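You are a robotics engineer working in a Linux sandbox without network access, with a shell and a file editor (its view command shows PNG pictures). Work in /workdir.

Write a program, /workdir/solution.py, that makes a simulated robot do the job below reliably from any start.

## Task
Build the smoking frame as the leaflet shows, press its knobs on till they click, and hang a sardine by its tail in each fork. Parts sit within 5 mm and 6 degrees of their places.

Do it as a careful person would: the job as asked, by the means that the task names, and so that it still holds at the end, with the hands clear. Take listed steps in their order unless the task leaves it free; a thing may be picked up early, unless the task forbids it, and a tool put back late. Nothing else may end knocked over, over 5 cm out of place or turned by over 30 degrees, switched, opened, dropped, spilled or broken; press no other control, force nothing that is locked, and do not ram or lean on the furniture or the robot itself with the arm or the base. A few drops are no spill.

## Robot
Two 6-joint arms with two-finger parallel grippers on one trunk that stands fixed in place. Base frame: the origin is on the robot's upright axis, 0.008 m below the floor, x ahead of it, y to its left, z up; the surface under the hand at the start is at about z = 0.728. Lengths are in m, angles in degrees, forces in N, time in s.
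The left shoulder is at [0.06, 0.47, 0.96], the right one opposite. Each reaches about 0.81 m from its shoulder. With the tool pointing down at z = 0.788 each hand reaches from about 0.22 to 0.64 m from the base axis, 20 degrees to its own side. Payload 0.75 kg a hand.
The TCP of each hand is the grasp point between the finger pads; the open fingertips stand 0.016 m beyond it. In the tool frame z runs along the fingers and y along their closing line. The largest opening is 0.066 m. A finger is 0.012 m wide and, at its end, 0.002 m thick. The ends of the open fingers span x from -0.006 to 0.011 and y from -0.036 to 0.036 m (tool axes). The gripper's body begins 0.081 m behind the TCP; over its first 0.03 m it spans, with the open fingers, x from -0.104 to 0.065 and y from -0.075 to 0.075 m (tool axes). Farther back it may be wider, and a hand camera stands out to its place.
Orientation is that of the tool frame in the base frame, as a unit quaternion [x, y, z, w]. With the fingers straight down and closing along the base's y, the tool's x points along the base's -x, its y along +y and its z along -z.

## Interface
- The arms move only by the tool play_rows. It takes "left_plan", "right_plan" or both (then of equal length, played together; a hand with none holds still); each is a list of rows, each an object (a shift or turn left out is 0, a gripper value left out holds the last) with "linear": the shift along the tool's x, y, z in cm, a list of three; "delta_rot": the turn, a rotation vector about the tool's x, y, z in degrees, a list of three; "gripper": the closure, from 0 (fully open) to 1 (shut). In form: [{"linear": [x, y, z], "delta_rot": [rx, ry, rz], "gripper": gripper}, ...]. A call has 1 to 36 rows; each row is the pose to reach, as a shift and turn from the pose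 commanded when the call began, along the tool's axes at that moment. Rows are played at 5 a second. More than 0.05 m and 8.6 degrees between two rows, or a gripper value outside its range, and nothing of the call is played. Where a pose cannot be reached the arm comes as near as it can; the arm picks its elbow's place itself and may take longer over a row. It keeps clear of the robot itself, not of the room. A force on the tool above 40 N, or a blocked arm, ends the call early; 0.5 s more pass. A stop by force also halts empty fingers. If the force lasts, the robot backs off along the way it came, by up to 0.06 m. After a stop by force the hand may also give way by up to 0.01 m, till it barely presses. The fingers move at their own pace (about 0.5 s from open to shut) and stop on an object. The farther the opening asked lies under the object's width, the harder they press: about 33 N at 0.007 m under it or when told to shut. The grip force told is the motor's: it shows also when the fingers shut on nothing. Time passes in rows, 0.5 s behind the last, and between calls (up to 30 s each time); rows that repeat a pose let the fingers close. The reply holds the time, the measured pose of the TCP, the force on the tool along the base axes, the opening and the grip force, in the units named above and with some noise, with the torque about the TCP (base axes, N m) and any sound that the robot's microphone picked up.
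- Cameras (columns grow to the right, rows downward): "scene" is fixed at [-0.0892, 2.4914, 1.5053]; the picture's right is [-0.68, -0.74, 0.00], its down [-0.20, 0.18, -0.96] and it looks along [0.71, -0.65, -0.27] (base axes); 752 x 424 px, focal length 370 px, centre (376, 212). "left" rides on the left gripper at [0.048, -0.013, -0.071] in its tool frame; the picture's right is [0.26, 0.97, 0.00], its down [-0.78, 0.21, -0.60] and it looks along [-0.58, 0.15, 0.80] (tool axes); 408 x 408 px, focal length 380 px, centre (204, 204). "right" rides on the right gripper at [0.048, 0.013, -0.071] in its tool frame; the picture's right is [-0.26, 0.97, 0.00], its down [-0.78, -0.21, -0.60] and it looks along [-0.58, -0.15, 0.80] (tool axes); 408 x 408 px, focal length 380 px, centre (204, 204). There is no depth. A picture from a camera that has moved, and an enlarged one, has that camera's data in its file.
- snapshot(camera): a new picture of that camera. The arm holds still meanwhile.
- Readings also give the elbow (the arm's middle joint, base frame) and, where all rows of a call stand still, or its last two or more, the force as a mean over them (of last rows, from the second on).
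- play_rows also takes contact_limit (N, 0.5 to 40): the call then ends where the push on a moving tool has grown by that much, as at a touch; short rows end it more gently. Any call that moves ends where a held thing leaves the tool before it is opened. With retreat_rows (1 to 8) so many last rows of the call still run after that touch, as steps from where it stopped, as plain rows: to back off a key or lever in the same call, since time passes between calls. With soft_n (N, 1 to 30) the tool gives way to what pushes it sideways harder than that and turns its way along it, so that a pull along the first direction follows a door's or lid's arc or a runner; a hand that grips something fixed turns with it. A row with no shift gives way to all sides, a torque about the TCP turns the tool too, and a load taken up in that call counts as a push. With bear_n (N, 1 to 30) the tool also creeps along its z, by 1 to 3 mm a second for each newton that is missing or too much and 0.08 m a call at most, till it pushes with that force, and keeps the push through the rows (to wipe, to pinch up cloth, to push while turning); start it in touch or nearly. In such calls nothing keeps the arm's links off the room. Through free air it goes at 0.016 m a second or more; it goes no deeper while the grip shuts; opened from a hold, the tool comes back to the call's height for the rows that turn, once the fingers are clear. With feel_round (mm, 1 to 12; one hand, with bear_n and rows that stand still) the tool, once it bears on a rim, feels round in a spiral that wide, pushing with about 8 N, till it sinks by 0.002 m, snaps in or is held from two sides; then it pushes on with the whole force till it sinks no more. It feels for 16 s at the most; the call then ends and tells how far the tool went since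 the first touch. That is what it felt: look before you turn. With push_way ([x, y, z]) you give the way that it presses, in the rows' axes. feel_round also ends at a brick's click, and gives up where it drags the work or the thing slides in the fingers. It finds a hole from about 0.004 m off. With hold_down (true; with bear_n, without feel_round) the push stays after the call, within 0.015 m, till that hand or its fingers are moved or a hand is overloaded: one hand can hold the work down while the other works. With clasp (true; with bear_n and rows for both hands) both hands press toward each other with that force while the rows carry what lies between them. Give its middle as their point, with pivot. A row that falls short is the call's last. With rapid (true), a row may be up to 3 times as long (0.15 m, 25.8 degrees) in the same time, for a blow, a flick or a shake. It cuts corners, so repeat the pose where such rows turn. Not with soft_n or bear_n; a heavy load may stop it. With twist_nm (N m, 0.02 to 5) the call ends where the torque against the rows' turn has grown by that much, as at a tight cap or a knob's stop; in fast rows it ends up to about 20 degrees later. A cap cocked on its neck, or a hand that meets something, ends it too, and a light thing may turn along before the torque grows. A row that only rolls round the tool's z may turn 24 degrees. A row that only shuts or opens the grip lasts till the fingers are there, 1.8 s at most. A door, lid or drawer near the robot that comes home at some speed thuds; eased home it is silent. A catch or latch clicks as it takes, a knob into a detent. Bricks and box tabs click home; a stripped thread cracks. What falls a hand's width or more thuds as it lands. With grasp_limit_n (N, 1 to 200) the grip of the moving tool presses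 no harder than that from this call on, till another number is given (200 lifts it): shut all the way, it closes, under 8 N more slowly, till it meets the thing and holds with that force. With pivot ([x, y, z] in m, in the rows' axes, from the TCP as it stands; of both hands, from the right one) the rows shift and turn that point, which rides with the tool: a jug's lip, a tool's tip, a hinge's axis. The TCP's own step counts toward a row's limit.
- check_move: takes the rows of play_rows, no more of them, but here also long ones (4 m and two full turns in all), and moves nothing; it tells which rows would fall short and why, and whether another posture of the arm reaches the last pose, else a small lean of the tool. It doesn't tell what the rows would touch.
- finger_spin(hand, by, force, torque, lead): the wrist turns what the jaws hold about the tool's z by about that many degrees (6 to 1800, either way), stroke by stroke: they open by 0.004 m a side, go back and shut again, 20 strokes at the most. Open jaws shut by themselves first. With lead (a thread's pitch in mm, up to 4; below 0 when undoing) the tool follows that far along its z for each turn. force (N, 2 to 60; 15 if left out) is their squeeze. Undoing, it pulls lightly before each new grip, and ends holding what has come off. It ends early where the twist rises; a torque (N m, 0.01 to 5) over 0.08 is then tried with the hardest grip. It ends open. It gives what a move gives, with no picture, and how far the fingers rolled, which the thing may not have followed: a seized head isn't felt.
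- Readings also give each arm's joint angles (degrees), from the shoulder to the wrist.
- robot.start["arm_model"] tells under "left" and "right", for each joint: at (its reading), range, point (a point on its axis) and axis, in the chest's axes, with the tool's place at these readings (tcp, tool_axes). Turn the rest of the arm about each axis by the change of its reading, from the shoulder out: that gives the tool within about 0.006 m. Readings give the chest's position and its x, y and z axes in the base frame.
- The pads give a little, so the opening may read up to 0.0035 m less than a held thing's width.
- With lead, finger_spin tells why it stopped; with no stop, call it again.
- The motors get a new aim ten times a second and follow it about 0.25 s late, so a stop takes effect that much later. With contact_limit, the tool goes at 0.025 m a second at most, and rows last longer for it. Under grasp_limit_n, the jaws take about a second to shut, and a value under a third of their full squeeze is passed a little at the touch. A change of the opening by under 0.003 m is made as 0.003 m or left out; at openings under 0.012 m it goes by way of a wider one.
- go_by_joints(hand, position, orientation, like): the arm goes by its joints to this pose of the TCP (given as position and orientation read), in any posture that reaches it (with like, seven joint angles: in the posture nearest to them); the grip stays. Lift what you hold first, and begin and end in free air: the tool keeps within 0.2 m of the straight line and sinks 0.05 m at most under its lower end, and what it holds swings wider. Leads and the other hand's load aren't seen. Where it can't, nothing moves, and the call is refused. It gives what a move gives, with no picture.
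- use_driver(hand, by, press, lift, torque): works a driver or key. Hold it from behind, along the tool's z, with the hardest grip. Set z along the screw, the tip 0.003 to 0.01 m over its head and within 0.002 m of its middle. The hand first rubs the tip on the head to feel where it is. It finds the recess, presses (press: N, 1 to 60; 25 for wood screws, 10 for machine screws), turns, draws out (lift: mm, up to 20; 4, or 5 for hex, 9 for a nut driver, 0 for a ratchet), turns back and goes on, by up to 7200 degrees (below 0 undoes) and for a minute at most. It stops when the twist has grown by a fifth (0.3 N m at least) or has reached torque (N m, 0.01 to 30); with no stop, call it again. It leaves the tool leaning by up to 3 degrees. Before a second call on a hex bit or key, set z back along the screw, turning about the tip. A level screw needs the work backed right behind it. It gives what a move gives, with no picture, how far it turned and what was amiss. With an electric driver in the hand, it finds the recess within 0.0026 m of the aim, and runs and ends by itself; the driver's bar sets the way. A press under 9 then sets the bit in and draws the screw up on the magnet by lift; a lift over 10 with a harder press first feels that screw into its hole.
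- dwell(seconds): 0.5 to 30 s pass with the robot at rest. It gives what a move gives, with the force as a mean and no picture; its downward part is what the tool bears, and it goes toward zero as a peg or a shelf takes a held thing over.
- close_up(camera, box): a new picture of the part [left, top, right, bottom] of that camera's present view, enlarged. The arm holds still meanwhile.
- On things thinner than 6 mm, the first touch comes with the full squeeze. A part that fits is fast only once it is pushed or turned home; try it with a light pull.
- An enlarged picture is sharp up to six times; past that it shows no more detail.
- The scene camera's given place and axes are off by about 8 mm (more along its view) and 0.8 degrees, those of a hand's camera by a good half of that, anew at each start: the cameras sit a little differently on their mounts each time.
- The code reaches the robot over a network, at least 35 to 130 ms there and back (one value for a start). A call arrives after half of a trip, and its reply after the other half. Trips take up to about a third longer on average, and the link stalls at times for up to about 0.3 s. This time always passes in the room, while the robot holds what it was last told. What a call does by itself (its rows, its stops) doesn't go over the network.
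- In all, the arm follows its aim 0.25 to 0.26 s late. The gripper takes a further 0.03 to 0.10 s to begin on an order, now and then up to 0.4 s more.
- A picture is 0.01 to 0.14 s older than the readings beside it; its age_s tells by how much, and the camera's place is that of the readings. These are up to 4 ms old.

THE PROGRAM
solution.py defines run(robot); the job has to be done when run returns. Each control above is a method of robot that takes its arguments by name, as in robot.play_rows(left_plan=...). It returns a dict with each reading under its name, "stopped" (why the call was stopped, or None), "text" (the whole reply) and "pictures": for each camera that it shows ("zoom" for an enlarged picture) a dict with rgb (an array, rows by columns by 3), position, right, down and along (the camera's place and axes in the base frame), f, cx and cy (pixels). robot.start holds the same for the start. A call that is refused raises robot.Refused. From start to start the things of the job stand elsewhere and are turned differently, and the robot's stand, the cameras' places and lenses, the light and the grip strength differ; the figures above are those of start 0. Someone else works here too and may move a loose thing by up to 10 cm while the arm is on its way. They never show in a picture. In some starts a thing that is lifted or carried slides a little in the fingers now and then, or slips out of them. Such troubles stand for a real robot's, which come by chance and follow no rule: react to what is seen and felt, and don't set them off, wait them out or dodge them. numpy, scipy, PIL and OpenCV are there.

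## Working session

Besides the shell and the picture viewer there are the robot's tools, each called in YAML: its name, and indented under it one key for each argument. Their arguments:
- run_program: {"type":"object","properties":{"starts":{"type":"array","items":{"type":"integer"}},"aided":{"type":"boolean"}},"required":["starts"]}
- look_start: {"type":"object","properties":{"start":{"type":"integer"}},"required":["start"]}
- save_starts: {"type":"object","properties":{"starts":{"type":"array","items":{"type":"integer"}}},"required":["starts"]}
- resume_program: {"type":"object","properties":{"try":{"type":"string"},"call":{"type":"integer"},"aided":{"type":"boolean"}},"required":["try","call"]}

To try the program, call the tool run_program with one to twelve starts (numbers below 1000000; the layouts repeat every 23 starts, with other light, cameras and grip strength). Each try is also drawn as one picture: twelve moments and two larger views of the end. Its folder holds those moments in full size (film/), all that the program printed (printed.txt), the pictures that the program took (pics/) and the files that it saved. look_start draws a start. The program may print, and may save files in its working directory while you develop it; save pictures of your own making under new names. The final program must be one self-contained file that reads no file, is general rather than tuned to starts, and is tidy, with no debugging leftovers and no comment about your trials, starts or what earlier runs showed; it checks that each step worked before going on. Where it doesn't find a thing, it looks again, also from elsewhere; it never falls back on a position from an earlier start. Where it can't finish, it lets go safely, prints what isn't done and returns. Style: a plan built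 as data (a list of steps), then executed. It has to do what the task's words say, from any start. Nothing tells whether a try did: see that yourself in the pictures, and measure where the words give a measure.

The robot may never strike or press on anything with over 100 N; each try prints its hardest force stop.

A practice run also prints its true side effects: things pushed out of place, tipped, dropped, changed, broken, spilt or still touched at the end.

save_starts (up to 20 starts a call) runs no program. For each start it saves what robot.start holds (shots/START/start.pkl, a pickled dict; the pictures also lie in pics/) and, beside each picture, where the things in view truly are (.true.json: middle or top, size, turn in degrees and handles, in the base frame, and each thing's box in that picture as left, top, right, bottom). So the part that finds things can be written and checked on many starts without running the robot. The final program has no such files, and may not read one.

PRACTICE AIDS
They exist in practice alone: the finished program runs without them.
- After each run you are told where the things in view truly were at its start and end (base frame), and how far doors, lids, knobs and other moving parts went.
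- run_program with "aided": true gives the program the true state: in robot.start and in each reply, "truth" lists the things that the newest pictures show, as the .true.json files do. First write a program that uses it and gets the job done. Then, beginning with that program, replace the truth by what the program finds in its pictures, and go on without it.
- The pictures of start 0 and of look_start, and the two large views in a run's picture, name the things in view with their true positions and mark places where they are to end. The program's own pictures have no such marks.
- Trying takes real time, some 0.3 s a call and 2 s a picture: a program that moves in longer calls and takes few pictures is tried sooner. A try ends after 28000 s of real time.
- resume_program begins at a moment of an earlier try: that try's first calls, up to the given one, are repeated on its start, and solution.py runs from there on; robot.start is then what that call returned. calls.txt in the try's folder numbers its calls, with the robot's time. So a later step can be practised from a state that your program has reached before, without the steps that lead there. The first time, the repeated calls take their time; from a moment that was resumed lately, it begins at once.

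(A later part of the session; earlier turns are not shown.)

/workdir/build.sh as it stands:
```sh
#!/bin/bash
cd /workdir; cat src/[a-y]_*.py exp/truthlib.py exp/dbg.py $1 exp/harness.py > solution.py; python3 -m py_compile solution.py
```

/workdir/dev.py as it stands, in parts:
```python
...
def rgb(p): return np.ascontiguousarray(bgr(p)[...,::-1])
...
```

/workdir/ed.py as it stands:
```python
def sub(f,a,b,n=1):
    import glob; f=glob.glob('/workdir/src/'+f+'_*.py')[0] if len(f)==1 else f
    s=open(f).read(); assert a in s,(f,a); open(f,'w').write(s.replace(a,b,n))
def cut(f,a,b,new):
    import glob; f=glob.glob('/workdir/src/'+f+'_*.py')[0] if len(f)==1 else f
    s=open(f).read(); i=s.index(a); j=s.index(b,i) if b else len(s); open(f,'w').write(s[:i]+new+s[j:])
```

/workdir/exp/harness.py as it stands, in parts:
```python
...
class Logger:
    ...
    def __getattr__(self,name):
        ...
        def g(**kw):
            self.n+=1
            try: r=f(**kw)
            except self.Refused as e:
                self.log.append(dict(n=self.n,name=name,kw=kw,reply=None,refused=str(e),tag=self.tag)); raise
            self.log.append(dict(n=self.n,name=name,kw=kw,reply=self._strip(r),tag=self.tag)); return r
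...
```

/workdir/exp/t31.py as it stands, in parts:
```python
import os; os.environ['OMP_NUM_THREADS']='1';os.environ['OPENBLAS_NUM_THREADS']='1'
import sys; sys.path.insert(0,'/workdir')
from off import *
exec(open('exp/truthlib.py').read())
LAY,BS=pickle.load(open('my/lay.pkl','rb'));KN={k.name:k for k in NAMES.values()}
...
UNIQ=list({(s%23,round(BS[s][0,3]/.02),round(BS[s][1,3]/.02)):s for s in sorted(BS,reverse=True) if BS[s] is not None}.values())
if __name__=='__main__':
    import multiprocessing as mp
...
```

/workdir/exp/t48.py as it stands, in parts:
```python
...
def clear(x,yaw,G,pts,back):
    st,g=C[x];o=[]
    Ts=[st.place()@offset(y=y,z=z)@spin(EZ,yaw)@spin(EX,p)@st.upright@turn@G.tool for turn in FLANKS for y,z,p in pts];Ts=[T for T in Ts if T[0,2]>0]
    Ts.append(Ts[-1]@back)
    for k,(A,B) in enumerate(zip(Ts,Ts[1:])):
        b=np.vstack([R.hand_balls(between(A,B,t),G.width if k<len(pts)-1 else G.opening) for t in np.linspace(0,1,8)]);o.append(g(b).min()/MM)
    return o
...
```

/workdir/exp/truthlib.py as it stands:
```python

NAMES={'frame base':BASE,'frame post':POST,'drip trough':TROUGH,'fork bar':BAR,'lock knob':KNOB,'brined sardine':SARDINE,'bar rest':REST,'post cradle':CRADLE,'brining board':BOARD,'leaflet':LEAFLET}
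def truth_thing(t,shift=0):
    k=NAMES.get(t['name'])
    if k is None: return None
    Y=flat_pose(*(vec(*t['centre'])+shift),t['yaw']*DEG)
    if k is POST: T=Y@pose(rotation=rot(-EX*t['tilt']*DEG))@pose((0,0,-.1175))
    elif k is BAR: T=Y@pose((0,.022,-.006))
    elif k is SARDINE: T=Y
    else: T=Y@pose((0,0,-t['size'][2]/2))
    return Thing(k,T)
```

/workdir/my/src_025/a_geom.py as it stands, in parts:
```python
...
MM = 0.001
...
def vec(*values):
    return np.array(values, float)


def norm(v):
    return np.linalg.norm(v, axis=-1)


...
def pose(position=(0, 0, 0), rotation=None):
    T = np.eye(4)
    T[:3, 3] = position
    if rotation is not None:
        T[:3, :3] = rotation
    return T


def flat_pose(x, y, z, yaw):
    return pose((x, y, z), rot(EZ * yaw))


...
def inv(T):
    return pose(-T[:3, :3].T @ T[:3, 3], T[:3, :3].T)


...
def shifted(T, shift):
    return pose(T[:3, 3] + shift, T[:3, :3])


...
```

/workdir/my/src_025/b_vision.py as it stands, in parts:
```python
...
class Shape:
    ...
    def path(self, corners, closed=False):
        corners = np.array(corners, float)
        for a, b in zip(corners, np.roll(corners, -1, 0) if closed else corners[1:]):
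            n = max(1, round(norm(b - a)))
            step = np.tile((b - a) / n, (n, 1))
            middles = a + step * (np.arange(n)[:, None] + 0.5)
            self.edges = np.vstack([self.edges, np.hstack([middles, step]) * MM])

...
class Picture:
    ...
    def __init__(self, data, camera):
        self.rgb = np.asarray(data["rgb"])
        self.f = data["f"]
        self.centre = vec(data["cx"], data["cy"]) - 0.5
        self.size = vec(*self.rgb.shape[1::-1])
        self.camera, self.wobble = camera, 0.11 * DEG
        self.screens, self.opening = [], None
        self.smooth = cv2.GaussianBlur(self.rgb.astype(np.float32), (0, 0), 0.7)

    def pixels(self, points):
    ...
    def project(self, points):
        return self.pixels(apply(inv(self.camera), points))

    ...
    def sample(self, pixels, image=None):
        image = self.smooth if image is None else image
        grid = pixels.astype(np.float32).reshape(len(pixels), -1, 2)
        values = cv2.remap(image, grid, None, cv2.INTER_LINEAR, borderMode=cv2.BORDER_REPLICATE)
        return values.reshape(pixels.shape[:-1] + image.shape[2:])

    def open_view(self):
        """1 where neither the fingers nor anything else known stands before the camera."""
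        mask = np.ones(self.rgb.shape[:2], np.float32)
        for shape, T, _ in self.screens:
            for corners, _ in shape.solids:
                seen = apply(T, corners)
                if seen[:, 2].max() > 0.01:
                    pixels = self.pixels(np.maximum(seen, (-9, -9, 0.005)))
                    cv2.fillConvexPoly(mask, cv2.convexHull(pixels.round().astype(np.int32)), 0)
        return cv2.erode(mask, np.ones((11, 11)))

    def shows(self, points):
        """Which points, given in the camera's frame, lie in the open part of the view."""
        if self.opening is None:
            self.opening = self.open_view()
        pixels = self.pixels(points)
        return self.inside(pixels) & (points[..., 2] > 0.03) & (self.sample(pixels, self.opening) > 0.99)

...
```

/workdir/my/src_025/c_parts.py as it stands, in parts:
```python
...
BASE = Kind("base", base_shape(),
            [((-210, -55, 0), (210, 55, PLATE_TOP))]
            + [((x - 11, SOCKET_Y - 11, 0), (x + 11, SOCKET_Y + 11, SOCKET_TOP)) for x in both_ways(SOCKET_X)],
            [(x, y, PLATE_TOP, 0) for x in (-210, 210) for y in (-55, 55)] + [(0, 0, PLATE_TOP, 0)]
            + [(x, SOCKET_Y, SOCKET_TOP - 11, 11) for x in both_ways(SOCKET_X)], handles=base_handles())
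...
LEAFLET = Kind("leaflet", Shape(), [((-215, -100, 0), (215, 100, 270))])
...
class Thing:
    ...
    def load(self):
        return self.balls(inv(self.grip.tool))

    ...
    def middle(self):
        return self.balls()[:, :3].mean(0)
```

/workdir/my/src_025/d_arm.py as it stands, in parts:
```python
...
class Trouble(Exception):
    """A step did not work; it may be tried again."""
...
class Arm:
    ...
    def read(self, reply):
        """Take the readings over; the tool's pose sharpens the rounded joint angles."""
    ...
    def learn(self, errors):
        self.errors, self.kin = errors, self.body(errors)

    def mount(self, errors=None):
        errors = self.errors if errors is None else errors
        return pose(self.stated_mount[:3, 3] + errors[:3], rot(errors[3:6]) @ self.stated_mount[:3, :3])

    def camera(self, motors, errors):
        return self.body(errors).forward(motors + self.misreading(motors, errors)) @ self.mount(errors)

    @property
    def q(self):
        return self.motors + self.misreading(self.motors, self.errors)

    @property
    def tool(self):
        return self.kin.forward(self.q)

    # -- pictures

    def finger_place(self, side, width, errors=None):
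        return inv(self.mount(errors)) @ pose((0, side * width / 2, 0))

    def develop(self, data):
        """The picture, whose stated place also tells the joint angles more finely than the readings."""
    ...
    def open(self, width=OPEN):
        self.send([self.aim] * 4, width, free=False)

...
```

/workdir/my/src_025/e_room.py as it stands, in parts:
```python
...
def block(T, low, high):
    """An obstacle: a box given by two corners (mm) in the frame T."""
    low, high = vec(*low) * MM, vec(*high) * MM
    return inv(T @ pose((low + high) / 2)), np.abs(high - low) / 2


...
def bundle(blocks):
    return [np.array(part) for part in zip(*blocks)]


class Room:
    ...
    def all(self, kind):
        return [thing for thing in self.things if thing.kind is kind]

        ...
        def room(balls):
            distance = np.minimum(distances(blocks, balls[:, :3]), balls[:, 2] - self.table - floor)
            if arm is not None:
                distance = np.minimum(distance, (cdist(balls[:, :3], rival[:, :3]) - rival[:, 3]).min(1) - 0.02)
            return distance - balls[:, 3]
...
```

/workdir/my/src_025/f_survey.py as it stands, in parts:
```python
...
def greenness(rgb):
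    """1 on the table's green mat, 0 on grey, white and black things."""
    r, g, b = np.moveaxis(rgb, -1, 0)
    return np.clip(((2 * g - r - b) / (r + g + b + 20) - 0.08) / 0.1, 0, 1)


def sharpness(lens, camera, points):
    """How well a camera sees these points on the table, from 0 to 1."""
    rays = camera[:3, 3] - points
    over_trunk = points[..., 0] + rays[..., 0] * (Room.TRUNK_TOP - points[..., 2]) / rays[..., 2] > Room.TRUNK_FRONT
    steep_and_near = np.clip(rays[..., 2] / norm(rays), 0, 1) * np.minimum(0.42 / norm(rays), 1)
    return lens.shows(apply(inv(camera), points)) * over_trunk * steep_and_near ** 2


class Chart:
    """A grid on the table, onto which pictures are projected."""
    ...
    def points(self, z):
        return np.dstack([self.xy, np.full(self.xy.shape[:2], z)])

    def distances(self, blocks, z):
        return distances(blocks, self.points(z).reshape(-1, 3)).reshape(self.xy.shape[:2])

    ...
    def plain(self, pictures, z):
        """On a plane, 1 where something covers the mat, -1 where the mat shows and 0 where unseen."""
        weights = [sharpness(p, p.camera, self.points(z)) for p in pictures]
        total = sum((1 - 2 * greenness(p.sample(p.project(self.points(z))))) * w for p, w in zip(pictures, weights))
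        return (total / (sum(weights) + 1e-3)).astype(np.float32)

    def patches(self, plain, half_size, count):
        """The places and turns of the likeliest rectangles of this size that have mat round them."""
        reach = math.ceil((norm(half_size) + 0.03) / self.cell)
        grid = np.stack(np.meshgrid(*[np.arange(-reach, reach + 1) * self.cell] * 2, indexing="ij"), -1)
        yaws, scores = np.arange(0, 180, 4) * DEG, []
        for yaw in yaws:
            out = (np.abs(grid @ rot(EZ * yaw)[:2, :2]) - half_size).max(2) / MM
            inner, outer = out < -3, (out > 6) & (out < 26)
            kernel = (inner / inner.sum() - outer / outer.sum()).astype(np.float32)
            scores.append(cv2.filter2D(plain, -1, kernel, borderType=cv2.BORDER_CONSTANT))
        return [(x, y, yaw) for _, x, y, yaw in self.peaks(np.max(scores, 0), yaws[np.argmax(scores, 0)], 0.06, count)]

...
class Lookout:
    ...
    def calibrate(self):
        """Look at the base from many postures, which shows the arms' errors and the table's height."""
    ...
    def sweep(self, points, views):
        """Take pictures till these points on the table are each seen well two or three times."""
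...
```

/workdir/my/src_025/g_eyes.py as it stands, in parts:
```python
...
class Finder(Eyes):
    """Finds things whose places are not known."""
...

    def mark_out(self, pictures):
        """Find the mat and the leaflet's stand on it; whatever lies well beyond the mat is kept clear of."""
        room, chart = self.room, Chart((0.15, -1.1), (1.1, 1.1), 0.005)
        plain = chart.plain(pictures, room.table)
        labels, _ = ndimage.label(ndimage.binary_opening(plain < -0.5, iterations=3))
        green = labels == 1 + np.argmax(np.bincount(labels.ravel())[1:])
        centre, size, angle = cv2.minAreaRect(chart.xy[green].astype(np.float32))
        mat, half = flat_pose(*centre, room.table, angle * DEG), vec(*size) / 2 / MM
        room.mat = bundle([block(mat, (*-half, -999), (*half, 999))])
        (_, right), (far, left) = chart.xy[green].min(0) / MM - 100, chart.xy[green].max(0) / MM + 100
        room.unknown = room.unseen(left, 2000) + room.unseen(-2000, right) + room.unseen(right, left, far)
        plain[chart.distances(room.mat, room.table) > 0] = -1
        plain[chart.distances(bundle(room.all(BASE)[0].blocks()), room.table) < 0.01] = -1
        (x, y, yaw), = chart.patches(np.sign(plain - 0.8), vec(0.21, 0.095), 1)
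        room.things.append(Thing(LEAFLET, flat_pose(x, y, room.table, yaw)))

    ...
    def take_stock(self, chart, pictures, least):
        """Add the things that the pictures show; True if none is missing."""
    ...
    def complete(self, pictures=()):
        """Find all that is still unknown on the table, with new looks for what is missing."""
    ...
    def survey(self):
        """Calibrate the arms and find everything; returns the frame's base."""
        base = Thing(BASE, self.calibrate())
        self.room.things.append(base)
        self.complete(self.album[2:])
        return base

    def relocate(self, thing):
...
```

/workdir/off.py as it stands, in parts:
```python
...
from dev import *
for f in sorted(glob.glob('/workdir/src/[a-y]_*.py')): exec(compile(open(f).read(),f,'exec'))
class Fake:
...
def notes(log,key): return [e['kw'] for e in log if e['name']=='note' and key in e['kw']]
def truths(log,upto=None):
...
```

```bash
cd /workdir && cat > exp/stock.py <<'E'
"""stock.py [-v] runs: offline stock-taking against truth"""
import os; os.environ['OMP_NUM_THREADS']='1';os.environ['OPENBLAS_NUM_THREADS']='1'
import sys; sys.path.insert(0,'/workdir')
from off import *
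import resource,io
cv2.setNumThreads(1)
exec(open('exp/truthlib.py').read())
V='-v' in sys.argv
def prep(run):
    log,pics=load(run);sw=notes(log,'sweep')[0]['sweep'];L=Finder(Fake(log,pics));n=notes(log,'errors')[-1]
    for a in L.arms: a.learn(n['errors'][a.side])
    L.room.table=n['base'][2,3];P=[]
    for p in pics:
        if p['cam']!='scene' and 0<p['n']<=sw[-1]:
            a=L.arms[p['cam']=='right'];a.read(p['read']);P.append(a.develop(dict(p,rgb=rgb(p))));P[-1].n=p['n']
    L.room.things=[Thing(BASE,n['base'])]
    T=[t for t in map(truth_thing,truths(log,sw[-1])) if t];B=[t for t in T if t.kind is BASE][0].pose
    for t in T: t.pose=shifted(t.pose,n['base'][:3,3]-B[:3,3])
    return L,P,T
def one(run):
    L,P,T=prep(run);R=L.room;t0=time.process_time();ins=[]
    def inspect(t,w): ins.append(t);raise Trouble()
    L.inspect=inspect;y=R.things[0].pose[1,3];buf=io.StringIO()
    with contextlib.redirect_stdout(buf):
        L.mark_out(P);L.take_stock(Chart((.2,y-.68),(.88,y+.68),.003),P,.5)
    o=f'{run} mat {np.sort(R.mat[1][0][:2]*2)} leaf {R.all(LEAFLET)[0].pose[:2,3]-inv(R.mat[0][0])[:2,3]} {time.process_time()-t0:.0f}s {resource.getrusage(0).ru_maxrss>>10}MB ins {len(ins)}'
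    near=lambda a,b:a.kind is b.kind and norm(a.middle-b.middle)<.012
    o+=' MISS '+' '.join(f'{t.kind.name}{t.middle[:2].round(2)}' for t in T if len(t.kind.balls) and not any(near(t,u) for u in R.things))
    o+=' FALSE '+' '.join(f'{t.kind.name}{t.middle[:2].round(2)}' for t in R.things if len(t.kind.balls) and not any(near(t,u) for u in T))
    return o+('\n'+re.sub(r'\s+',' ',buf.getvalue().replace('\n',';')) if V else '')
if __name__=='__main__':
    import multiprocessing as mp
    rs=[os.path.basename(os.path.dirname(r)) for a in sys.argv[1:] for r in sorted(glob.glob(f'runs/{a}*/log.pkl'))]
    with mp.Pool(2,maxtasksperchild=1) as p:
        for r in p.imap(one,rs): print(r,flush=True)
E
python3 exp/stock.py -v 025_start15 025_start22
```

```text
025_start15 mat [0.697 1.198] leaf [0.201 0.335] 55s 500MB ins 5 MISS cradle[0.28 0.32] post[0.28 0.34] post[ 0.32 -0.41] sardine[ 0.53 -0.36] FALSE sardine[0.29 0.32] cradle[ 0.5  -0.34] post[ 0.54 -0.37]
 board 0.97 0.0 [ 0.53 -0.356 0.719]; board 0.72 0.0 [0.492 0.336 0.72 ]; board 0.53 0.68 [0.585 0.336 0.719]; board 0.47 0.52 [0.596 0.335 0.72 ]; fork bar 0.82 0.0 [ 0.32 -0.021 0.737]; fork bar 0.66 0.85 [0.317 0.037 0.737]; fork bar 0.54 0.85 [ 0.323 -0.078 0.738]; trough 0.83 0.0 [0.41 0.071 0.729]; trough 0.82 0.0 [ 0.409 -0.131 0.729]; trough 0.48 0.0 [ 0.502 -0.337 0.723]; trough 0.4 0.0 [ 0.502 -0.381 0.724]; sardine 0.76 0.0 [ 0.465 -0.361 0.736]; sardine 0.74 0.0 [0.603 0.35 0.729]; sardine 0.73 0.0 [0.489 0.337 0.736]; sardine 0.67 0.0 [0.404 0.338 0.736]; sardine 0.65 0.0 [ 0.744 -0.316 0.726]; sardine 0.62 0.0 [0.287 0.321 0.731]; sardine 0.58 0.0 [ 0.526 -0.358 0.736]; sardine 0.38 0.07 [ 0.502 -0.361 0.736]; cradle 0.55 0.0 [ 0.318 -0.387 0.719]; inspected 0.55 [ 0.318 -0.387 0.719]; cradle 0.5 0.0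 [ 0.495 -0.336 0.728]; inspected 0.5 [ 0.495 -0.336 0.728]; cradle 0.41 0.57 [ 0.496 -0.381 0.73 ]; cradle 0.37 0.0 [0.45 0.313 0.724]; post 0.51 0.0 [ 0.537 -0.374 0.734]; inspected 0.51 [ 0.537 -0.374 0.734]; post 0.46 0.57 [ 0.536 -0.343 0.732]; post 0.38 0.76 [ 0.536 -0.322 0.733]; inspected 0.34 [ 0.321 -0.404 0.736]; inspected 0.33 [ 0.321 -0.404 0.736]; knob 0.73 0.0 [0.349 0.239 0.732]; knob 0.63 0.0 [ 0.379 -0.275 0.733];
025_start22 mat [0.699 1.199] leaf [0.25  0.322] 51s 483MB ins 3 MISS post[0.34 0.35] post[ 0.27 -0.43] FALSE 
 board 0.96 0.0 [ 0.474 -0.423 0.721]; board 0.86 0.0 [0.572 0.262 0.719]; board 0.46 0.8 [0.625 0.259 0.722]; fork bar 0.8 0.0 [ 0.321 -0.037 0.737]; fork bar 0.59 0.85 [0.327 0.021 0.738]; fork bar 0.45 0.85 [ 0.314 -0.095 0.737]; trough 0.84 0.0 [0.465 0.082 0.727]; trough 0.78 0.0 [ 0.409 -0.168 0.727]; sardine 0.75 0.0 [0.513 0.313 0.735]; sardine 0.73 0.0 [0.638 0.26 0.736]; sardine 0.69 0.0 [ 0.408 -0.416 0.736]; sardine 0.68 0.0 [ 0.474 -0.425 0.735]; sardine 0.66 0.0 [0.572 0.264 0.735]; sardine 0.58 0.0 [ 0.642 -0.426 0.727]; sardine 0.51 0.0 [ 0.274 -0.424 0.724]; cradle 0.6 0.0 [0.333 0.33 0.719]; cradle 0.55 0.0 [ 0.273 -0.414 0.719]; inspected 0.55 [ 0.273 -0.414 0.719]; post 0.37 0.0 [0.336 0.348 0.729]; inspected 0.37 [0.336 0.348 0.729]; post 0.37 0.0 [ 0.271 -0.431 0.735]; inspected 0.37 [ 0.271 -0.431 0.735]; post 0.36 0.0 [ 0.271 -0.431 0.735]; post 0.36 0.0 [0.336 0.348 0.728]; knob 0.68 0.0 [0.404 0.271 0.732]; knob 0.62 0.0 [ 0.348 -0.304 0.734];
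```

```bash
cd /workdir && grep -n "smooth\|opening" src/b_vision.py src/d_arm.py src/f_survey.py src/g_eyes.py | cut -c1-170; cat > /tmp/e.py <<'E'
from ed import *
sub('b','''        self.smooth = cv2.GaussianBlur(self.rgb.astype(np.float32), (0, 0), 0.7)
''','''
    @property
    @functools.lru_cache(6)
    def smooth(self):
        return cv2.GaussianBlur(self.rgb.astype(np.float32), (0, 0), 0.7)
''')
sub('b','mask = np.ones(self.rgb.shape[:2], np.float32)','mask = np.ones(self.rgb.shape[:2], np.uint8)')
sub('b','self.opening) > 0.99)','self.opening) > 0)')
sub('f','''        return distances(blocks, self.points(z).reshape(-1, 3)).reshape(self.xy.shape[:2])''','''        return np.array([distances(blocks, row) for row in self.points(z)])''')
cut('f','        weights = [sharpness(p, p.camera','    def patches','''        points, total, weights = self.points(z), 0, 1e-3
        for p in pictures:
            weight = sharpness(p, p.camera, points)
            total, weights = total + weight * (1 - 2 * greenness(p.sample(p.project(points)))), weights + weight
        return (total / weights).astype(np.float32)

''')
sub('g','''        self.complete(self.album[2:])
''','''        self.complete(self.album[2:])
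        self.album.clear()
''')
sub('g','''        labels, _ = ndimage.label(ndimage.binary_opening(plain < -0.5, iterations=3))
        green = labels == 1 + np.argmax(np.bincount(labels.ravel())[1:])
''','''        green = ndimage.binary_opening(plain < -0.5, iterations=3)
        (x, y, yaw), = chart.patches(green.astype(np.float32), self.MAT * MM, 1)
        green &= chart.distances(bundle([block(flat_pose(x, y, 0, yaw), (*-self.MAT, -1), (*self.MAT, 1))]), 0) < 0.04
''')
sub('g','''
    def mark_out''','''    MAT = vec(600, 350)   # half its size

    def mark_out''')
sub('exp/harness.py','''            self.n+=1
''','''            self.n+=1
            if self.n>globals().get('MAXN',1900) or time.process_time()>globals().get('MAXT',750): raise RuntimeError('watchdog')
''')
E
PYTHONPATH=. python3 /tmp/e.py; cat > exp/surv.py <<'E'
def run(robot):
    F=Finder(robot);B=F.calibrate();F.room.things.append(Thing(BASE,B));y=B[1,3]
    F.sweep(Chart((.2,y-.68),(.88,y+.68),.03).points(F.room.table).reshape(-1,3),18)
    import resource;print('MB',resource.getrusage(0).ru_maxrss>>10,time.process_time())
E
./build.sh exp/surv.py;  python3 exp/stock.py 025_start18 024_start13; rm -rf runs/025_start{0,3,4,6,9,10,13,16}
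```

```text
src/b_vision.py:101:    """The slope across an edge whose normal has this angle, smoothed along the edge."""
src/b_vision.py:120:        self.screens, self.opening = [], None
src/b_vision.py:121:        self.smooth = cv2.GaussianBlur(self.rgb.astype(np.float32), (0, 0), 0.7)
src/b_vision.py:142:        image = self.smooth if image is None else image
src/b_vision.py:160:        if self.opening is None:
src/b_vision.py:161:            self.opening = self.open_view()
src/b_vision.py:163:        return self.inside(pixels) & (points[..., 2] > 0.03) & (self.sample(pixels, self.opening) > 0.99)
src/b_vision.py:172:        slope = norm(cv2.filter2D(self.smooth, -1, EDGE_FILTERS[0]))
src/b_vision.py:173:        return max(2.0, 4.0 * np.median(slope[self.smooth.max(2) > np.percentile(self.smooth.max(2), 50) - 1]))
src/b_vision.py:178:        slope = [norm(cv2.filter2D(self.smooth, -1, kernel)) for kernel in EDGE_FILTERS]
src/d_arm.py:148:        picture.camera, picture.opening = self.camera(picture.motors, self.errors), None
src/f_survey.py:163:        light = np.log(np.max([p.smooth.max(2) for p in pictures], 0) + 10).clip(0, 4.7)
src/g_eyes.py:91:        labels, _ = ndimage.label(ndimage.binary_opening(plain < -0.5, iterations=3))
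025_start18 mat [0.698 1.199] leaf [0.22  0.308] 51s 409MB ins 2 MISS post[ 0.27 -0.03] FALSE 
024_start13 mat [0.697 1.197] leaf [0.239 0.277] 55s 374MB ins 1 MISS  FALSE 
```

run_program:
  starts: [0,3,4,6,8,10,11,12,16,17,20,21]
  aided: true

```text
start 0: the program ran to its end; ended at 292 s after 117 calls; force stops 0; side effects: none; picture: runs/026_start0/film.png
truly, at the start (base frame, m): frame base middle [0.599, 0.221, 0.746], turned -98.0 degrees; frame post middle [0.359, 0.571, 0.746], turned -10.0 degrees; drip trough middle [0.484, 0.319, 0.74], turned -93.0 degrees; frame post middle [0.328, -0.104, 0.746], turned 177.0 degrees; drip trough middle [0.425, 0.102, 0.74], turned -86.0 degrees; fork bar middle [0.338, 0.234, 0.748], turned -93.0 degrees; brined sardine middle [0.48, 0.675, 0.747], turned 76.0 degrees; brined sardine middle [0.567, 0.595, 0.747], turned 88.0 degrees; brined sardine middle [0.633, 0.596, 0.747], turned 91.0 degrees; brined sardine middle [0.511, -0.182, 0.747], turned -72.0 degrees; brined sardine middle [0.575, -0.166, 0.747], turned -77.0 degrees; brined sardine middle [0.708, -0.14, 0.741], turned -165.0 degrees; lock knob middle [0.49, 0.434, 0.743], turned 166.0 degrees; lock knob middle [0.398, -0.019, 0.743], turned -99.0 degrees; post cradle middle [0.356, 0.559, 0.737], turned -100.0 degrees; bar rest middle [0.358, 0.233, 0.735], turned -93.0 degrees
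truly, at the end (base frame, m): frame base middle [0.599, 0.221, 0.746], turned -98.0 degrees; frame post middle [0.359, 0.571, 0.746], turned -10.0 degrees; drip trough middle [0.484, 0.319, 0.74], turned -93.0 degrees; frame post middle [0.328, -0.104, 0.746], turned 177.0 degrees; drip trough middle [0.425, 0.102, 0.74], turned -86.0 degrees; fork bar middle [0.338, 0.234, 0.748], turned -93.0 degrees; brined sardine middle [0.48, 0.675, 0.747], turned 76.0 degrees; brined sardine middle [0.567, 0.595, 0.747], turned 88.0 degrees; brined sardine middle [0.633, 0.596, 0.747], turned 91.0 degrees; brined sardine middle [0.511, -0.182, 0.747], turned -72.0 degrees; brined sardine middle [0.575, -0.166, 0.747], turned -77.0 degrees; brined sardine middle [0.708, -0.14, 0.741], turned -165.0 degrees; lock knob middle [0.49, 0.434, 0.743], turned 166.0 degrees; lock knob middle [0.398, -0.019, 0.743], turned -99.0 degrees; brining board middle [0.574, -0.164, 0.733], turned -75.0 degrees

start 3: the program ran to its end; ended at 271 s after 121 calls; force stops 0; side effects: none; picture: runs/026_start3/film.png
truly, at the start (base frame, m): frame base middle [0.572, -0.054, 0.741], turned -92.0 degrees; frame post middle [0.363, 0.309, 0.74], turned -8.0 degrees; drip trough middle [0.456, 0.053, 0.734], turned -88.0 degrees; frame post middle [0.316, -0.387, 0.74], turned -171.0 degrees; drip trough middle [0.437, -0.167, 0.734], turned 78.0 degrees; fork bar middle [0.346, -0.051, 0.742], turned -93.0 degrees; brined sardine middle [0.514, 0.316, 0.741], turned 79.0 degrees; brined sardine middle [0.578, 0.301, 0.741], turned 74.0 degrees; brined sardine middle [0.642, 0.285, 0.741], turned 77.0 degrees; brined sardine middle [0.463, -0.401, 0.741],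 turned -92.0 degrees; brined sardine middle [0.601, -0.433, 0.741], turned 104.0 degrees; brined sardine middle [0.742, -0.388, 0.731], turned -75.0 degrees; lock knob middle [0.415, 0.223, 0.738], turned -92.0 degrees; lock knob middle [0.393, -0.318, 0.738], turned 147.0 degrees; bar rest middle [0.367, -0.052, 0.729], turned -93.0 degrees; post cradle middle [0.36, 0.297, 0.731], turned -98.0 degrees
truly, at the end (base frame, m): frame base middle [0.572, -0.054, 0.741], turned -92.0 degrees; frame post middle [0.363, 0.309, 0.74], turned -8.0 degrees; drip trough middle [0.456, 0.053, 0.734], turned -88.0 degrees; frame post middle [0.316, -0.387, 0.74], turned -171.0 degrees; drip trough middle [0.437, -0.167, 0.734], turned 78.0 degrees; fork bar middle [0.346, -0.051, 0.742], turned -93.0 degrees; brined sardine middle [0.514, 0.316, 0.741], turned 79.0 degrees; brined sardine middle [0.578, 0.301, 0.741], turned 74.0 degrees; brined sardine middle [0.642, 0.285, 0.741], turned 77.0 degrees; brined sardine middle [0.463, -0.401, 0.741], turned -92.0 degrees; brined sardine middle [0.601, -0.433, 0.741], turned 104.0 degrees; brined sardine middle [0.742, -0.388, 0.731], turned -75.0 degrees; lock knob middle [0.393, -0.318, 0.738], turned 147.0 degrees; post cradle middle [0.313, -0.375, 0.731], turned -81.0 degrees; brining board middle [0.528, -0.405, 0.727], turned -95.0 degrees

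start 4: the program ran to its end; ended at 271 s after 118 calls; force stops 0; side effects: none; picture: runs/026_start4/film.png
truly, at the start (base frame, m): frame base middle [0.535, -0.071, 0.738], turned -96.0 degrees; frame post middle [0.354, 0.329, 0.737], turned -5.0 degrees; drip trough middle [0.44, 0.065, 0.732], turned -93.0 degrees; drip trough middle [0.409, -0.166, 0.732], turned -95.0 degrees; fork bar middle [0.328, -0.034, 0.739], turned -96.0 degrees; brined sardine middle [0.501, 0.308, 0.739], turned 95.0 degrees; brined sardine middle [0.567, 0.31, 0.739], turned 90.0 degrees; brined sardine middle [0.652, 0.325, 0.739], turned -110.0 degrees; brined sardine middle [0.414, -0.473, 0.739], turned -124.0 degrees; brined sardine middle [0.516, -0.425, 0.739], turned -100.0 degrees; brined sardine middle [0.633, -0.4, 0.731], turned 84.0 degrees; lock knob middle [0.397, 0.229, 0.735], turned -90.0 degrees; bar rest middle [0.349, -0.037, 0.727], turned -96.0 degrees; brining board middle [0.517, -0.424, 0.725], turned -98.0 degrees; post cradle middle [0.276, -0.372, 0.729], turned -95.0 degrees; post cradle middle [0.351, 0.316, 0.729], turned -95.0 degrees
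truly, at the end (base frame, m): frame base middle [0.535, -0.071, 0.738], turned -96.0 degrees; frame post middle [0.354, 0.329, 0.737], turned -5.0 degrees; drip trough middle [0.44, 0.065, 0.732], turned -93.0 degrees; frame post middle [0.276, -0.385, 0.737], turned 175.0 degrees; drip trough middle [0.409, -0.166, 0.732], turned -95.0 degrees; fork bar middle [0.328, -0.034, 0.739], turned -96.0 degrees; brined sardine middle [0.501, 0.308, 0.739], turned 95.0 degrees; brined sardine middle [0.567, 0.31, 0.739], turned 90.0 degrees; brined sardine middle [0.652, 0.325, 0.739], turned -110.0 degrees; brined sardine middle [0.414, -0.473, 0.739], turned -124.0 degrees; brined sardine middle [0.516, -0.425, 0.739], turned -100.0 degrees; brined sardine middle [0.633, -0.4, 0.731], turned 84.0 degrees; lock knob middle [0.397, 0.229, 0.735], turned -90.0 degrees; lock knob middle [0.386, -0.307, 0.735], turned 29.0 degrees; bar rest middle [0.349, -0.037, 0.727], turned -96.0 degrees; post cradle middle [0.276, -0.372, 0.729], turned -95.0 degrees

start 6: the program ran to its end; ended at 264 s after 130 calls; force stops 0; side effects: none; picture: runs/026_start6/film.png
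truly, at the start (base frame, m): frame base middle [0.574, 0.001, 0.744], turned -87.0 degrees; frame post middle [0.311, 0.379, 0.743], turned 7.0 degrees; drip trough middle [0.446, 0.126, 0.737], turned -100.0 degrees; frame post middle [0.361, -0.384, 0.743], turned -170.0 degrees; drip trough middle [0.46, -0.114, 0.737], turned -82.0 degrees; fork bar middle [0.343, -0.001, 0.745], turned -88.0 degrees; brined sardine middle [0.472, 0.335, 0.745], turned 98.0 degrees; brined sardine middle [0.538, 0.34, 0.745], turned 93.0 degrees; brined sardine middle [0.604, 0.346, 0.745], turned 96.0 degrees; brined sardine middle [0.547, -0.389, 0.745], turned -73.0 degrees; brined sardine middle [0.611, -0.374, 0.745], turned -78.0 degrees; brined sardine middle [0.766, -0.384, 0.739], turned -14.0 degrees; lock knob middle [0.385, 0.304, 0.741], turned -68.0 degrees; lock knob middle [0.42, -0.283, 0.741], turned -151.0 degrees; bar rest middle [0.364, -0.001, 0.732], turned -88.0 degrees; post cradle middle [0.358, -0.372, 0.734], turned -80.0 degrees
truly, at the end (base frame, m): frame base middle [0.574, 0.001, 0.744], turned -87.0 degrees; frame post middle [0.311, 0.379, 0.743], turned 7.0 degrees; drip trough middle [0.446, 0.126, 0.737], turned -100.0 degrees; frame post middle [0.361, -0.384, 0.743], turned -170.0 degrees; drip trough middle [0.46, -0.114, 0.737], turned -82.0 degrees; fork bar middle [0.343, -0.001, 0.745], turned -88.0 degrees; brined sardine middle [0.472, 0.335, 0.745], turned 98.0 degrees; brined sardine middle [0.538, 0.34, 0.745], turned 93.0 degrees; brined sardine middle [0.604, 0.346, 0.745], turned 96.0 degrees; brined sardine middle [0.547, -0.389, 0.745], turned -73.0 degrees; brined sardine middle [0.611, -0.374, 0.745], turned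 -78.0 degrees; brined sardine middle [0.766, -0.384, 0.739], turned -14.0 degrees; bar rest middle [0.364, -0.001, 0.732], turned -88.0 degrees; post cradle middle [0.358, -0.372, 0.734], turned -80.0 degrees; brining board middle [0.61, -0.372, 0.73], turned -76.0 degrees

start 8: the program ran to its end; ended at 256 s after 116 calls; force stops 0; side effects: none; picture: runs/026_start8/film.png
truly, at the start (base frame, m): frame base middle [0.57, -0.057, 0.742], turned -88.0 degrees; frame post middle [0.338, 0.296, 0.741], turned 3.0 degrees; drip trough middle [0.441, 0.068, 0.735], turned -85.0 degrees; frame post middle [0.294, -0.376, 0.741], turned 175.0 degrees; drip trough middle [0.429, -0.213, 0.735], turned -104.0 degrees; fork bar middle [0.324, -0.043, 0.743], turned -92.0 degrees; brined sardine middle [0.488, 0.344, 0.742], turned 86.0 degrees; brined sardine middle [0.544, 0.284, 0.742], turned 82.0 degrees; brined sardine middle [0.63, 0.301, 0.742], turned 78.0 degrees; brined sardine middle [0.488, -0.429, 0.742], turned -93.0 degrees; brined sardine middle [0.554, -0.436, 0.742], turned -98.0 degrees; brined sardine middle [0.62, -0.443, 0.742], turned -95.0 degrees; lock knob middle [0.401, 0.248, 0.739], turned -108.0 degrees; lock knob middle [0.415, -0.393, 0.739], turned -121.0 degrees; bar rest middle [0.345, -0.043, 0.73], turned -92.0 degrees; post cradle middle [0.337, 0.284, 0.732], turned -87.0 degrees
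truly, at the end (base frame, m): frame base middle [0.57, -0.057, 0.742], turned -88.0 degrees; frame post middle [0.338, 0.296, 0.741], turned 3.0 degrees; drip trough middle [0.441, 0.068, 0.735], turned -85.0 degrees; frame post middle [0.294, -0.376, 0.741], turned 175.0 degrees; drip trough middle [0.429, -0.213, 0.735], turned -104.0 degrees; fork bar middle [0.324, -0.043, 0.743], turned -92.0 degrees; brined sardine middle [0.488, 0.344, 0.742], turned 86.0 degrees; brined sardine middle [0.544, 0.284, 0.742], turned 82.0 degrees; brined sardine middle [0.63, 0.301, 0.742], turned 78.0 degrees; brined sardine middle [0.488, -0.429, 0.742], turned -93.0 degrees; brined sardine middle [0.554, -0.436, 0.742], turned -98.0 degrees; brined sardine middle [0.62, -0.443, 0.742], turned -95.0 degrees; lock knob middle [0.401, 0.248, 0.739], turned -108.0 degrees; lock knob middle [0.415, -0.393, 0.739], turned -121.0 degrees; clamp strip middle [0.429, -0.856, 0.74], turned -2.0 degrees; brining board middle [0.554, -0.434, 0.728], turned -96.0 degrees

start 10: the program ran to its end; ended at 279 s after 132 calls; force stops 0; side effects: none; picture: runs/026_start10/film.png
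truly, at the start (base frame, m): frame base middle [0.614, -0.213, 0.746], turned -87.0 degrees; frame post middle [0.356, 0.129, 0.745], turned 6.0 degrees; drip trough middle [0.492, -0.13, 0.74], turned -93.0 degrees; frame post middle [0.38, -0.582, 0.745], turned -179.0 degrees; drip trough middle [0.494, -0.345, 0.74], turned 78.0 degrees; fork bar middle [0.391, -0.212, 0.747], turned -89.0 degrees; brined sardine middle [0.551, 0.134, 0.747], turned 91.0 degrees; brined sardine middle [0.617, 0.132, 0.747], turned 86.0 degrees; brined sardine middle [0.683, 0.13, 0.747], turned 89.0 degrees; brined sardine middle [0.612, -0.598, 0.747], turned -71.0 degrees; brined sardine middle [0.675, -0.579, 0.747], turned -76.0 degrees; brined sardine middle [0.79, -0.508, 0.741], turned -144.0 degrees; lock knob middle [0.48, 0.043, 0.743], turned -37.0 degrees; lock knob middle [0.49, -0.49, 0.743], turned -107.0 degrees; post cradle middle [0.356, 0.117, 0.737], turned -84.0 degrees; bar rest middle [0.412, -0.212, 0.735], turned -89.0 degrees
truly, at the end (base frame, m): frame base middle [0.614, -0.213, 0.746], turned -87.0 degrees; frame post middle [0.356, 0.129, 0.745], turned 6.0 degrees; drip trough middle [0.492, -0.13, 0.74], turned -93.0 degrees; frame post middle [0.38, -0.582, 0.745], turned -179.0 degrees; drip trough middle [0.494, -0.345, 0.74], turned 78.0 degrees; fork bar middle [0.391, -0.212, 0.747], turned -89.0 degrees; brined sardine middle [0.551, 0.134, 0.747], turned 91.0 degrees; brined sardine middle [0.617, 0.132, 0.747], turned 86.0 degrees; brined sardine middle [0.683, 0.13, 0.747], turned 89.0 degrees; brined sardine middle [0.612, -0.598, 0.747], turned -71.0 degrees; brined sardine middle [0.675, -0.579, 0.747], turned -76.0 degrees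; brined sardine middle [0.79, -0.508, 0.741], turned -144.0 degrees; lock knob middle [0.48, 0.043, 0.743], turned -37.0 degrees; lock knob middle [0.49, -0.49, 0.743], turned -107.0 degrees; brining board middle [0.675, -0.578, 0.733], turned -74.0 degrees; post cradle middle [0.379, -0.57, 0.737], turned -89.0 degrees

start 11: the program ran to its end; ended at 295 s after 137 calls; force stops 0; side effects: none; picture: runs/026_start11/film.png
truly, at the start (base frame, m): frame base middle [0.458, 0.032, 0.736], turned -89.0 degrees; drip trough middle [0.336, 0.095, 0.729], turned -87.0 degrees; drip trough middle [0.624, -0.043, 0.729], turned 84.0 degrees; brined sardine middle [0.344, 0.402, 0.736], turned 84.0 degrees; brined sardine middle [0.409, 0.392, 0.736], turned 79.0 degrees; brined sardine middle [0.474, 0.433, 0.736], turned 78.0 degrees; brined sardine middle [0.46, -0.381, 0.736], turned -67.0 degrees; brined sardine middle [0.522, -0.358, 0.736], turned -72.0 degrees; brined sardine middle [0.644, -0.297, 0.73], turned -133.0 degrees; lock knob middle [0.297, 0.206, 0.733], turned 90.0 degrees; lock knob middle [0.356, -0.078, 0.733], turned -128.0 degrees; brining board middle [0.409, 0.39, 0.722], turned -99.0 degrees; leaflet middle [0.691, 0.351, 0.85], turned -98.0 degrees; brining board middle [0.521, -0.357, 0.722], turned -70.0 degrees
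truly, at the end (base frame, m): frame base middle [0.458, 0.032, 0.736], turned -89.0 degrees; drip trough middle [0.336, 0.095, 0.729], turned -87.0 degrees; drip trough middle [0.624, -0.043, 0.729], turned 84.0 degrees; brined sardine middle [0.344, 0.402, 0.736], turned 84.0 degrees; brined sardine middle [0.409, 0.392, 0.736], turned 79.0 degrees; brined sardine middle [0.474, 0.433, 0.736], turned 78.0 degrees; brined sardine middle [0.46, -0.381, 0.736], turned -67.0 degrees; brined sardine middle [0.522, -0.358, 0.736], turned -72.0 degrees; brined sardine middle [0.644, -0.297, 0.73], turned -133.0 degrees; lock knob middle [0.297, 0.206, 0.733], turned 90.0 degrees; lock knob middle [0.356, -0.078, 0.733], turned -128.0 degrees; brining board middle [0.521, -0.357, 0.722], turned -70.0 degrees

start 12: the program ran to its end; ended at 315 s after 130 calls; force stops 0; side effects: none; picture: runs/026_start12/film.png
truly, at the start (base frame, m): frame base middle [0.543, -0.019, 0.733], turned -96.0 degrees; frame post middle [0.336, 0.375, 0.732], turned -1.0 degrees; drip trough middle [0.406, 0.123, 0.726], turned -91.0 degrees; frame post middle [0.249, -0.354, 0.732], turned 172.0 degrees; drip trough middle [0.399, -0.146, 0.726], turned -105.0 degrees; fork bar middle [0.307, 0.001, 0.734], turned -94.0 degrees; brined sardine middle [0.505, 0.346, 0.733], turned 83.0 degrees; brined sardine middle [0.57, 0.335, 0.733], turned 78.0 degrees; brined sardine middle [0.635, 0.323, 0.733], turned 81.0 degrees; brined sardine middle [0.385, -0.426, 0.733], turned 96.0 degrees; brined sardine middle [0.476, -0.376, 0.733], turned -100.0 degrees; brined sardine middle [0.679, -0.391, 0.723], turned -133.0 degrees; lock knob middle [0.396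, 0.314, 0.73], turned -135.0 degrees; lock knob middle [0.336, -0.263, 0.73], turned -72.0 degrees; brining board middle [0.476, -0.375, 0.719], turned -98.0 degrees; bar rest middle [0.327, 0.0, 0.721], turned -94.0 degrees
truly, at the end (base frame, m): frame base middle [0.543, -0.019, 0.733], turned -96.0 degrees; frame post middle [0.336, 0.375, 0.732], turned -1.0 degrees; drip trough middle [0.406, 0.123, 0.726], turned -91.0 degrees; frame post middle [0.249, -0.354, 0.732], turned 172.0 degrees; drip trough middle [0.399, -0.146, 0.726], turned -105.0 degrees; fork bar middle [0.307, 0.001, 0.734], turned -94.0 degrees; brined sardine middle [0.505, 0.346, 0.733], turned 83.0 degrees; brined sardine middle [0.57, 0.335, 0.733], turned 78.0 degrees; brined sardine middle [0.635, 0.323, 0.733], turned 81.0 degrees; brined sardine middle [0.385, -0.426, 0.733], turned 96.0 degrees; brined sardine middle [0.476, -0.376, 0.733], turned -100.0 degrees; brined sardine middle [0.679, -0.391, 0.723], turned -133.0 degrees; brining board middle [0.476, -0.375, 0.719], turned -98.0 degrees

start 16: the program ran to its end; ended at 282 s after 116 calls; force stops 0; side effects: none; picture: runs/026_start16/film.png
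truly, at the start (base frame, m): frame base middle [0.545, -0.012, 0.729], turned -85.0 degrees; frame post middle [0.279, 0.288, 0.728], turned 7.0 degrees; drip trough middle [0.407, 0.051, 0.723], turned -72.0 degrees; frame post middle [0.361, -0.431, 0.728], turned -179.0 degrees; drip trough middle [0.439, -0.141, 0.723], turned -79.0 degrees; fork bar middle [0.319, -0.043, 0.73], turned -84.0 degrees; brined sardine middle [0.434, 0.316, 0.73], turned 100.0 degrees; brined sardine middle [0.5, 0.325, 0.73], turned 95.0 degrees; brined sardine middle [0.578, 0.36, 0.73], turned 115.0 degrees; brined sardine middle [0.593, -0.381, 0.73], turned -78.0 degrees; brined sardine middle [0.658, -0.371, 0.73], turned -83.0 degrees; brined sardine middle [0.772, -0.397, 0.727], turned 79.0 degrees; lock knob middle [0.362, 0.234, 0.726], turned 68.0 degrees; lock knob middle [0.408, -0.295, 0.726], turned -102.0 degrees; bar rest middle [0.339, -0.041, 0.718], turned -84.0 degrees; post cradle middle [0.36, -0.418, 0.72], turned -89.0 degrees
truly, at the end (base frame, m): frame base middle [0.545, -0.012, 0.729], turned -85.0 degrees; frame post middle [0.279, 0.288, 0.728], turned 7.0 degrees; drip trough middle [0.407, 0.051, 0.723], turned -72.0 degrees; frame post middle [0.361, -0.431, 0.728], turned -179.0 degrees; drip trough middle [0.439, -0.141, 0.723], turned -79.0 degrees; fork bar middle [0.319, -0.043, 0.73], turned -84.0 degrees; brined sardine middle [0.434, 0.316, 0.73], turned 100.0 degrees; brined sardine middle [0.5, 0.325, 0.73], turned 95.0 degrees; brined sardine middle [0.578, 0.36, 0.73], turned 115.0 degrees; brined sardine middle [0.593, -0.381, 0.73], turned -78.0 degrees; brined sardine middle [0.658, -0.371, 0.73], turned -83.0 degrees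; brined sardine middle [0.772, -0.397, 0.727], turned 79.0 degrees; lock knob middle [0.362, 0.234, 0.726], turned 68.0 degrees; lock knob middle [0.408, -0.295, 0.726], turned -102.0 degrees; brining board middle [0.658, -0.37, 0.716], turned -81.0 degrees; post cradle middle [0.36, -0.418, 0.72], turned -89.0 degrees

start 17: the program ran to its end; ended at 275 s after 116 calls; force stops 0; side effects: none; picture: runs/026_start17/film.png
truly, at the start (base frame, m): frame base middle [0.563, 0.274, 0.746], turned -79.0 degrees; frame post middle [0.3, 0.641, 0.745], turned -5.0 degrees; drip trough middle [0.419, 0.403, 0.739], turned -87.0 degrees; frame post middle [0.33, -0.081, 0.745], turned 174.0 degrees; drip trough middle [0.422, 0.181, 0.739], turned -93.0 degrees; fork bar middle [0.325, 0.278, 0.747], turned -89.0 degrees; brined sardine middle [0.44, 0.724, 0.738], turned 91.0 degrees; brined sardine middle [0.644, 0.69, 0.747], turned -89.0 degrees; brined sardine middle [0.497, -0.077, 0.747], turned -88.0 degrees; brined sardine middle [0.562, -0.078, 0.747], turned -93.0 degrees; brined sardine middle [0.704, -0.127, 0.741], turned -27.0 degrees; lock knob middle [0.426, 0.594, 0.743], turned -71.0 degrees; lock knob middle [0.422, 0.004, 0.743], turned 179.0 degrees; post cradle middle [0.33, -0.069, 0.736], turned -96.0 degrees; bar rest middle [0.345, 0.278, 0.734], turned -89.0 degrees; post cradle middle [0.298, 0.629, 0.736], turned -95.0 degrees
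truly, at the end (base frame, m): frame base middle [0.563, 0.274, 0.746], turned -79.0 degrees; frame post middle [0.3, 0.641, 0.745], turned -5.0 degrees; drip trough middle [0.419, 0.403, 0.739], turned -87.0 degrees; frame post middle [0.33, -0.081, 0.745], turned 174.0 degrees; drip trough middle [0.422, 0.181, 0.739], turned -93.0 degrees; fork bar middle [0.325, 0.278, 0.747], turned -89.0 degrees; brined sardine middle [0.44, 0.724, 0.738], turned 91.0 degrees; brined sardine middle [0.556, 0.719, 0.747], turned -96.0 degrees; brined sardine middle [0.644, 0.69, 0.747], turned -89.0 degrees; brined sardine middle [0.497, -0.077, 0.747], turned -88.0 degrees; brined sardine middle [0.562, -0.078, 0.747], turned -93.0 degrees; brined sardine middle [0.704, -0.127, 0.741], turned -27.0 degrees; lock knob middle [0.426, 0.594, 0.743], turned -71.0 degrees; lock knob middle [0.422, 0.004, 0.743], turned 179.0 degrees

start 20: the program ran to its end; ended at 283 s after 118 calls; force stops 0; side effects: none; picture: runs/026_start20/film.png
truly, at the start (base frame, m): frame base middle [0.594, -0.024, 0.738], turned -101.0 degrees; frame post middle [0.372, 0.345, 0.738], turned -12.0 degrees; drip trough middle [0.459, 0.082, 0.732], turned -93.0 degrees; frame post middle [0.324, -0.349, 0.738], turned -172.0 degrees; drip trough middle [0.447, -0.101, 0.732], turned -106.0 degrees; fork bar middle [0.358, -0.001, 0.74], turned -96.0 degrees; brined sardine middle [0.512, 0.394, 0.739], turned 76.0 degrees; brined sardine middle [0.575, 0.375, 0.739], turned 71.0 degrees; brined sardine middle [0.71, 0.421, 0.729], turned 77.0 degrees; brined sardine middle [0.425, -0.387, 0.739], turned -97.0 degrees; brined sardine middle [0.49, -0.398, 0.739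], turned -102.0 degrees; brined sardine middle [0.748, -0.329, 0.729], turned 54.0 degrees; lock knob middle [0.442, 0.227, 0.735], turned 42.0 degrees; lock knob middle [0.429, -0.236, 0.735], turned -158.0 degrees; bar rest middle [0.379, -0.003, 0.727], turned -96.0 degrees; post cradle middle [0.321, -0.336, 0.729], turned -82.0 degrees
truly, at the end (base frame, m): frame base middle [0.594, -0.024, 0.738], turned -101.0 degrees; frame post middle [0.372, 0.345, 0.738], turned -12.0 degrees; drip trough middle [0.459, 0.082, 0.732], turned -93.0 degrees; frame post middle [0.324, -0.349, 0.738], turned -172.0 degrees; drip trough middle [0.447, -0.101, 0.732], turned -106.0 degrees; fork bar middle [0.358, -0.001, 0.74], turned -96.0 degrees; brined sardine middle [0.512, 0.394, 0.739], turned 76.0 degrees; brined sardine middle [0.575, 0.375, 0.739], turned 71.0 degrees; brined sardine middle [0.71, 0.421, 0.729], turned 77.0 degrees; brined sardine middle [0.425, -0.387, 0.739], turned -97.0 degrees; brined sardine middle [0.49, -0.398, 0.739], turned -102.0 degrees; brined sardine middle [0.748, -0.329, 0.729], turned 54.0 degrees; lock knob middle [0.442, 0.227, 0.735], turned 42.0 degrees

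start 21: the program ran to its end; ended at 258 s after 115 calls; force stops 0; side effects: none; picture: runs/026_start21/film.png
truly, at the start (base frame, m): frame base middle [0.572, 0.034, 0.732], turned 81.0 degrees; frame post middle [0.358, 0.403, 0.731], turned -1.0 degrees; drip trough middle [0.448, 0.182, 0.726], turned -93.0 degrees; frame post middle [0.249, -0.285, 0.731], turned 174.0 degrees; drip trough middle [0.42, -0.03, 0.726], turned -88.0 degrees; fork bar middle [0.316, 0.053, 0.733], turned -97.0 degrees; brined sardine middle [0.507, 0.41, 0.733], turned 82.0 degrees; brined sardine middle [0.572, 0.397, 0.733], turned 77.0 degrees; brined sardine middle [0.636, 0.384, 0.733], turned 80.0 degrees; brined sardine middle [0.453, -0.282, 0.733], turned -106.0 degrees; brined sardine middle [0.536, -0.334, 0.733], turned -109.0 degrees; brined sardine middle [0.696, -0.353, 0.726], turned -14.0 degrees; lock knob middle [0.421, 0.374, 0.729], turned -110.0 degrees; lock knob middle [0.323, -0.209, 0.729], turned 169.0 degrees; bar rest middle [0.337, 0.05, 0.721], turned -97.0 degrees; post cradle middle [0.249, -0.273, 0.723], turned -96.0 degrees
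truly, at the end (base frame, m): frame base middle [0.572, 0.034, 0.732], turned 81.0 degrees; frame post middle [0.358, 0.403, 0.731], turned -1.0 degrees; drip trough middle [0.448, 0.182, 0.726], turned -93.0 degrees; frame post middle [0.249, -0.285, 0.731], turned 174.0 degrees; drip trough middle [0.42, -0.03, 0.726], turned -88.0 degrees; fork bar middle [0.316, 0.053, 0.733], turned -97.0 degrees; brined sardine middle [0.507, 0.41, 0.733], turned 82.0 degrees; brined sardine middle [0.572, 0.397, 0.733], turned 77.0 degrees; brined sardine middle [0.636, 0.384, 0.733], turned 80.0 degrees; brined sardine middle [0.453, -0.282, 0.733], turned -106.0 degrees; brined sardine middle [0.536, -0.334, 0.733], turned -109.0 degrees; brined sardine middle [0.696, -0.353, 0.726], turned -14.0 degrees; lock knob middle [0.421, 0.374, 0.729], turned -110.0 degrees; lock knob middle [0.323, -0.209, 0.729], turned 169.0 degrees; clamp strip middle [0.351, -0.766, 0.73], turned -7.0 degrees; strip rest middle [0.341, -0.847, 0.72], turned -97.0 degrees
```

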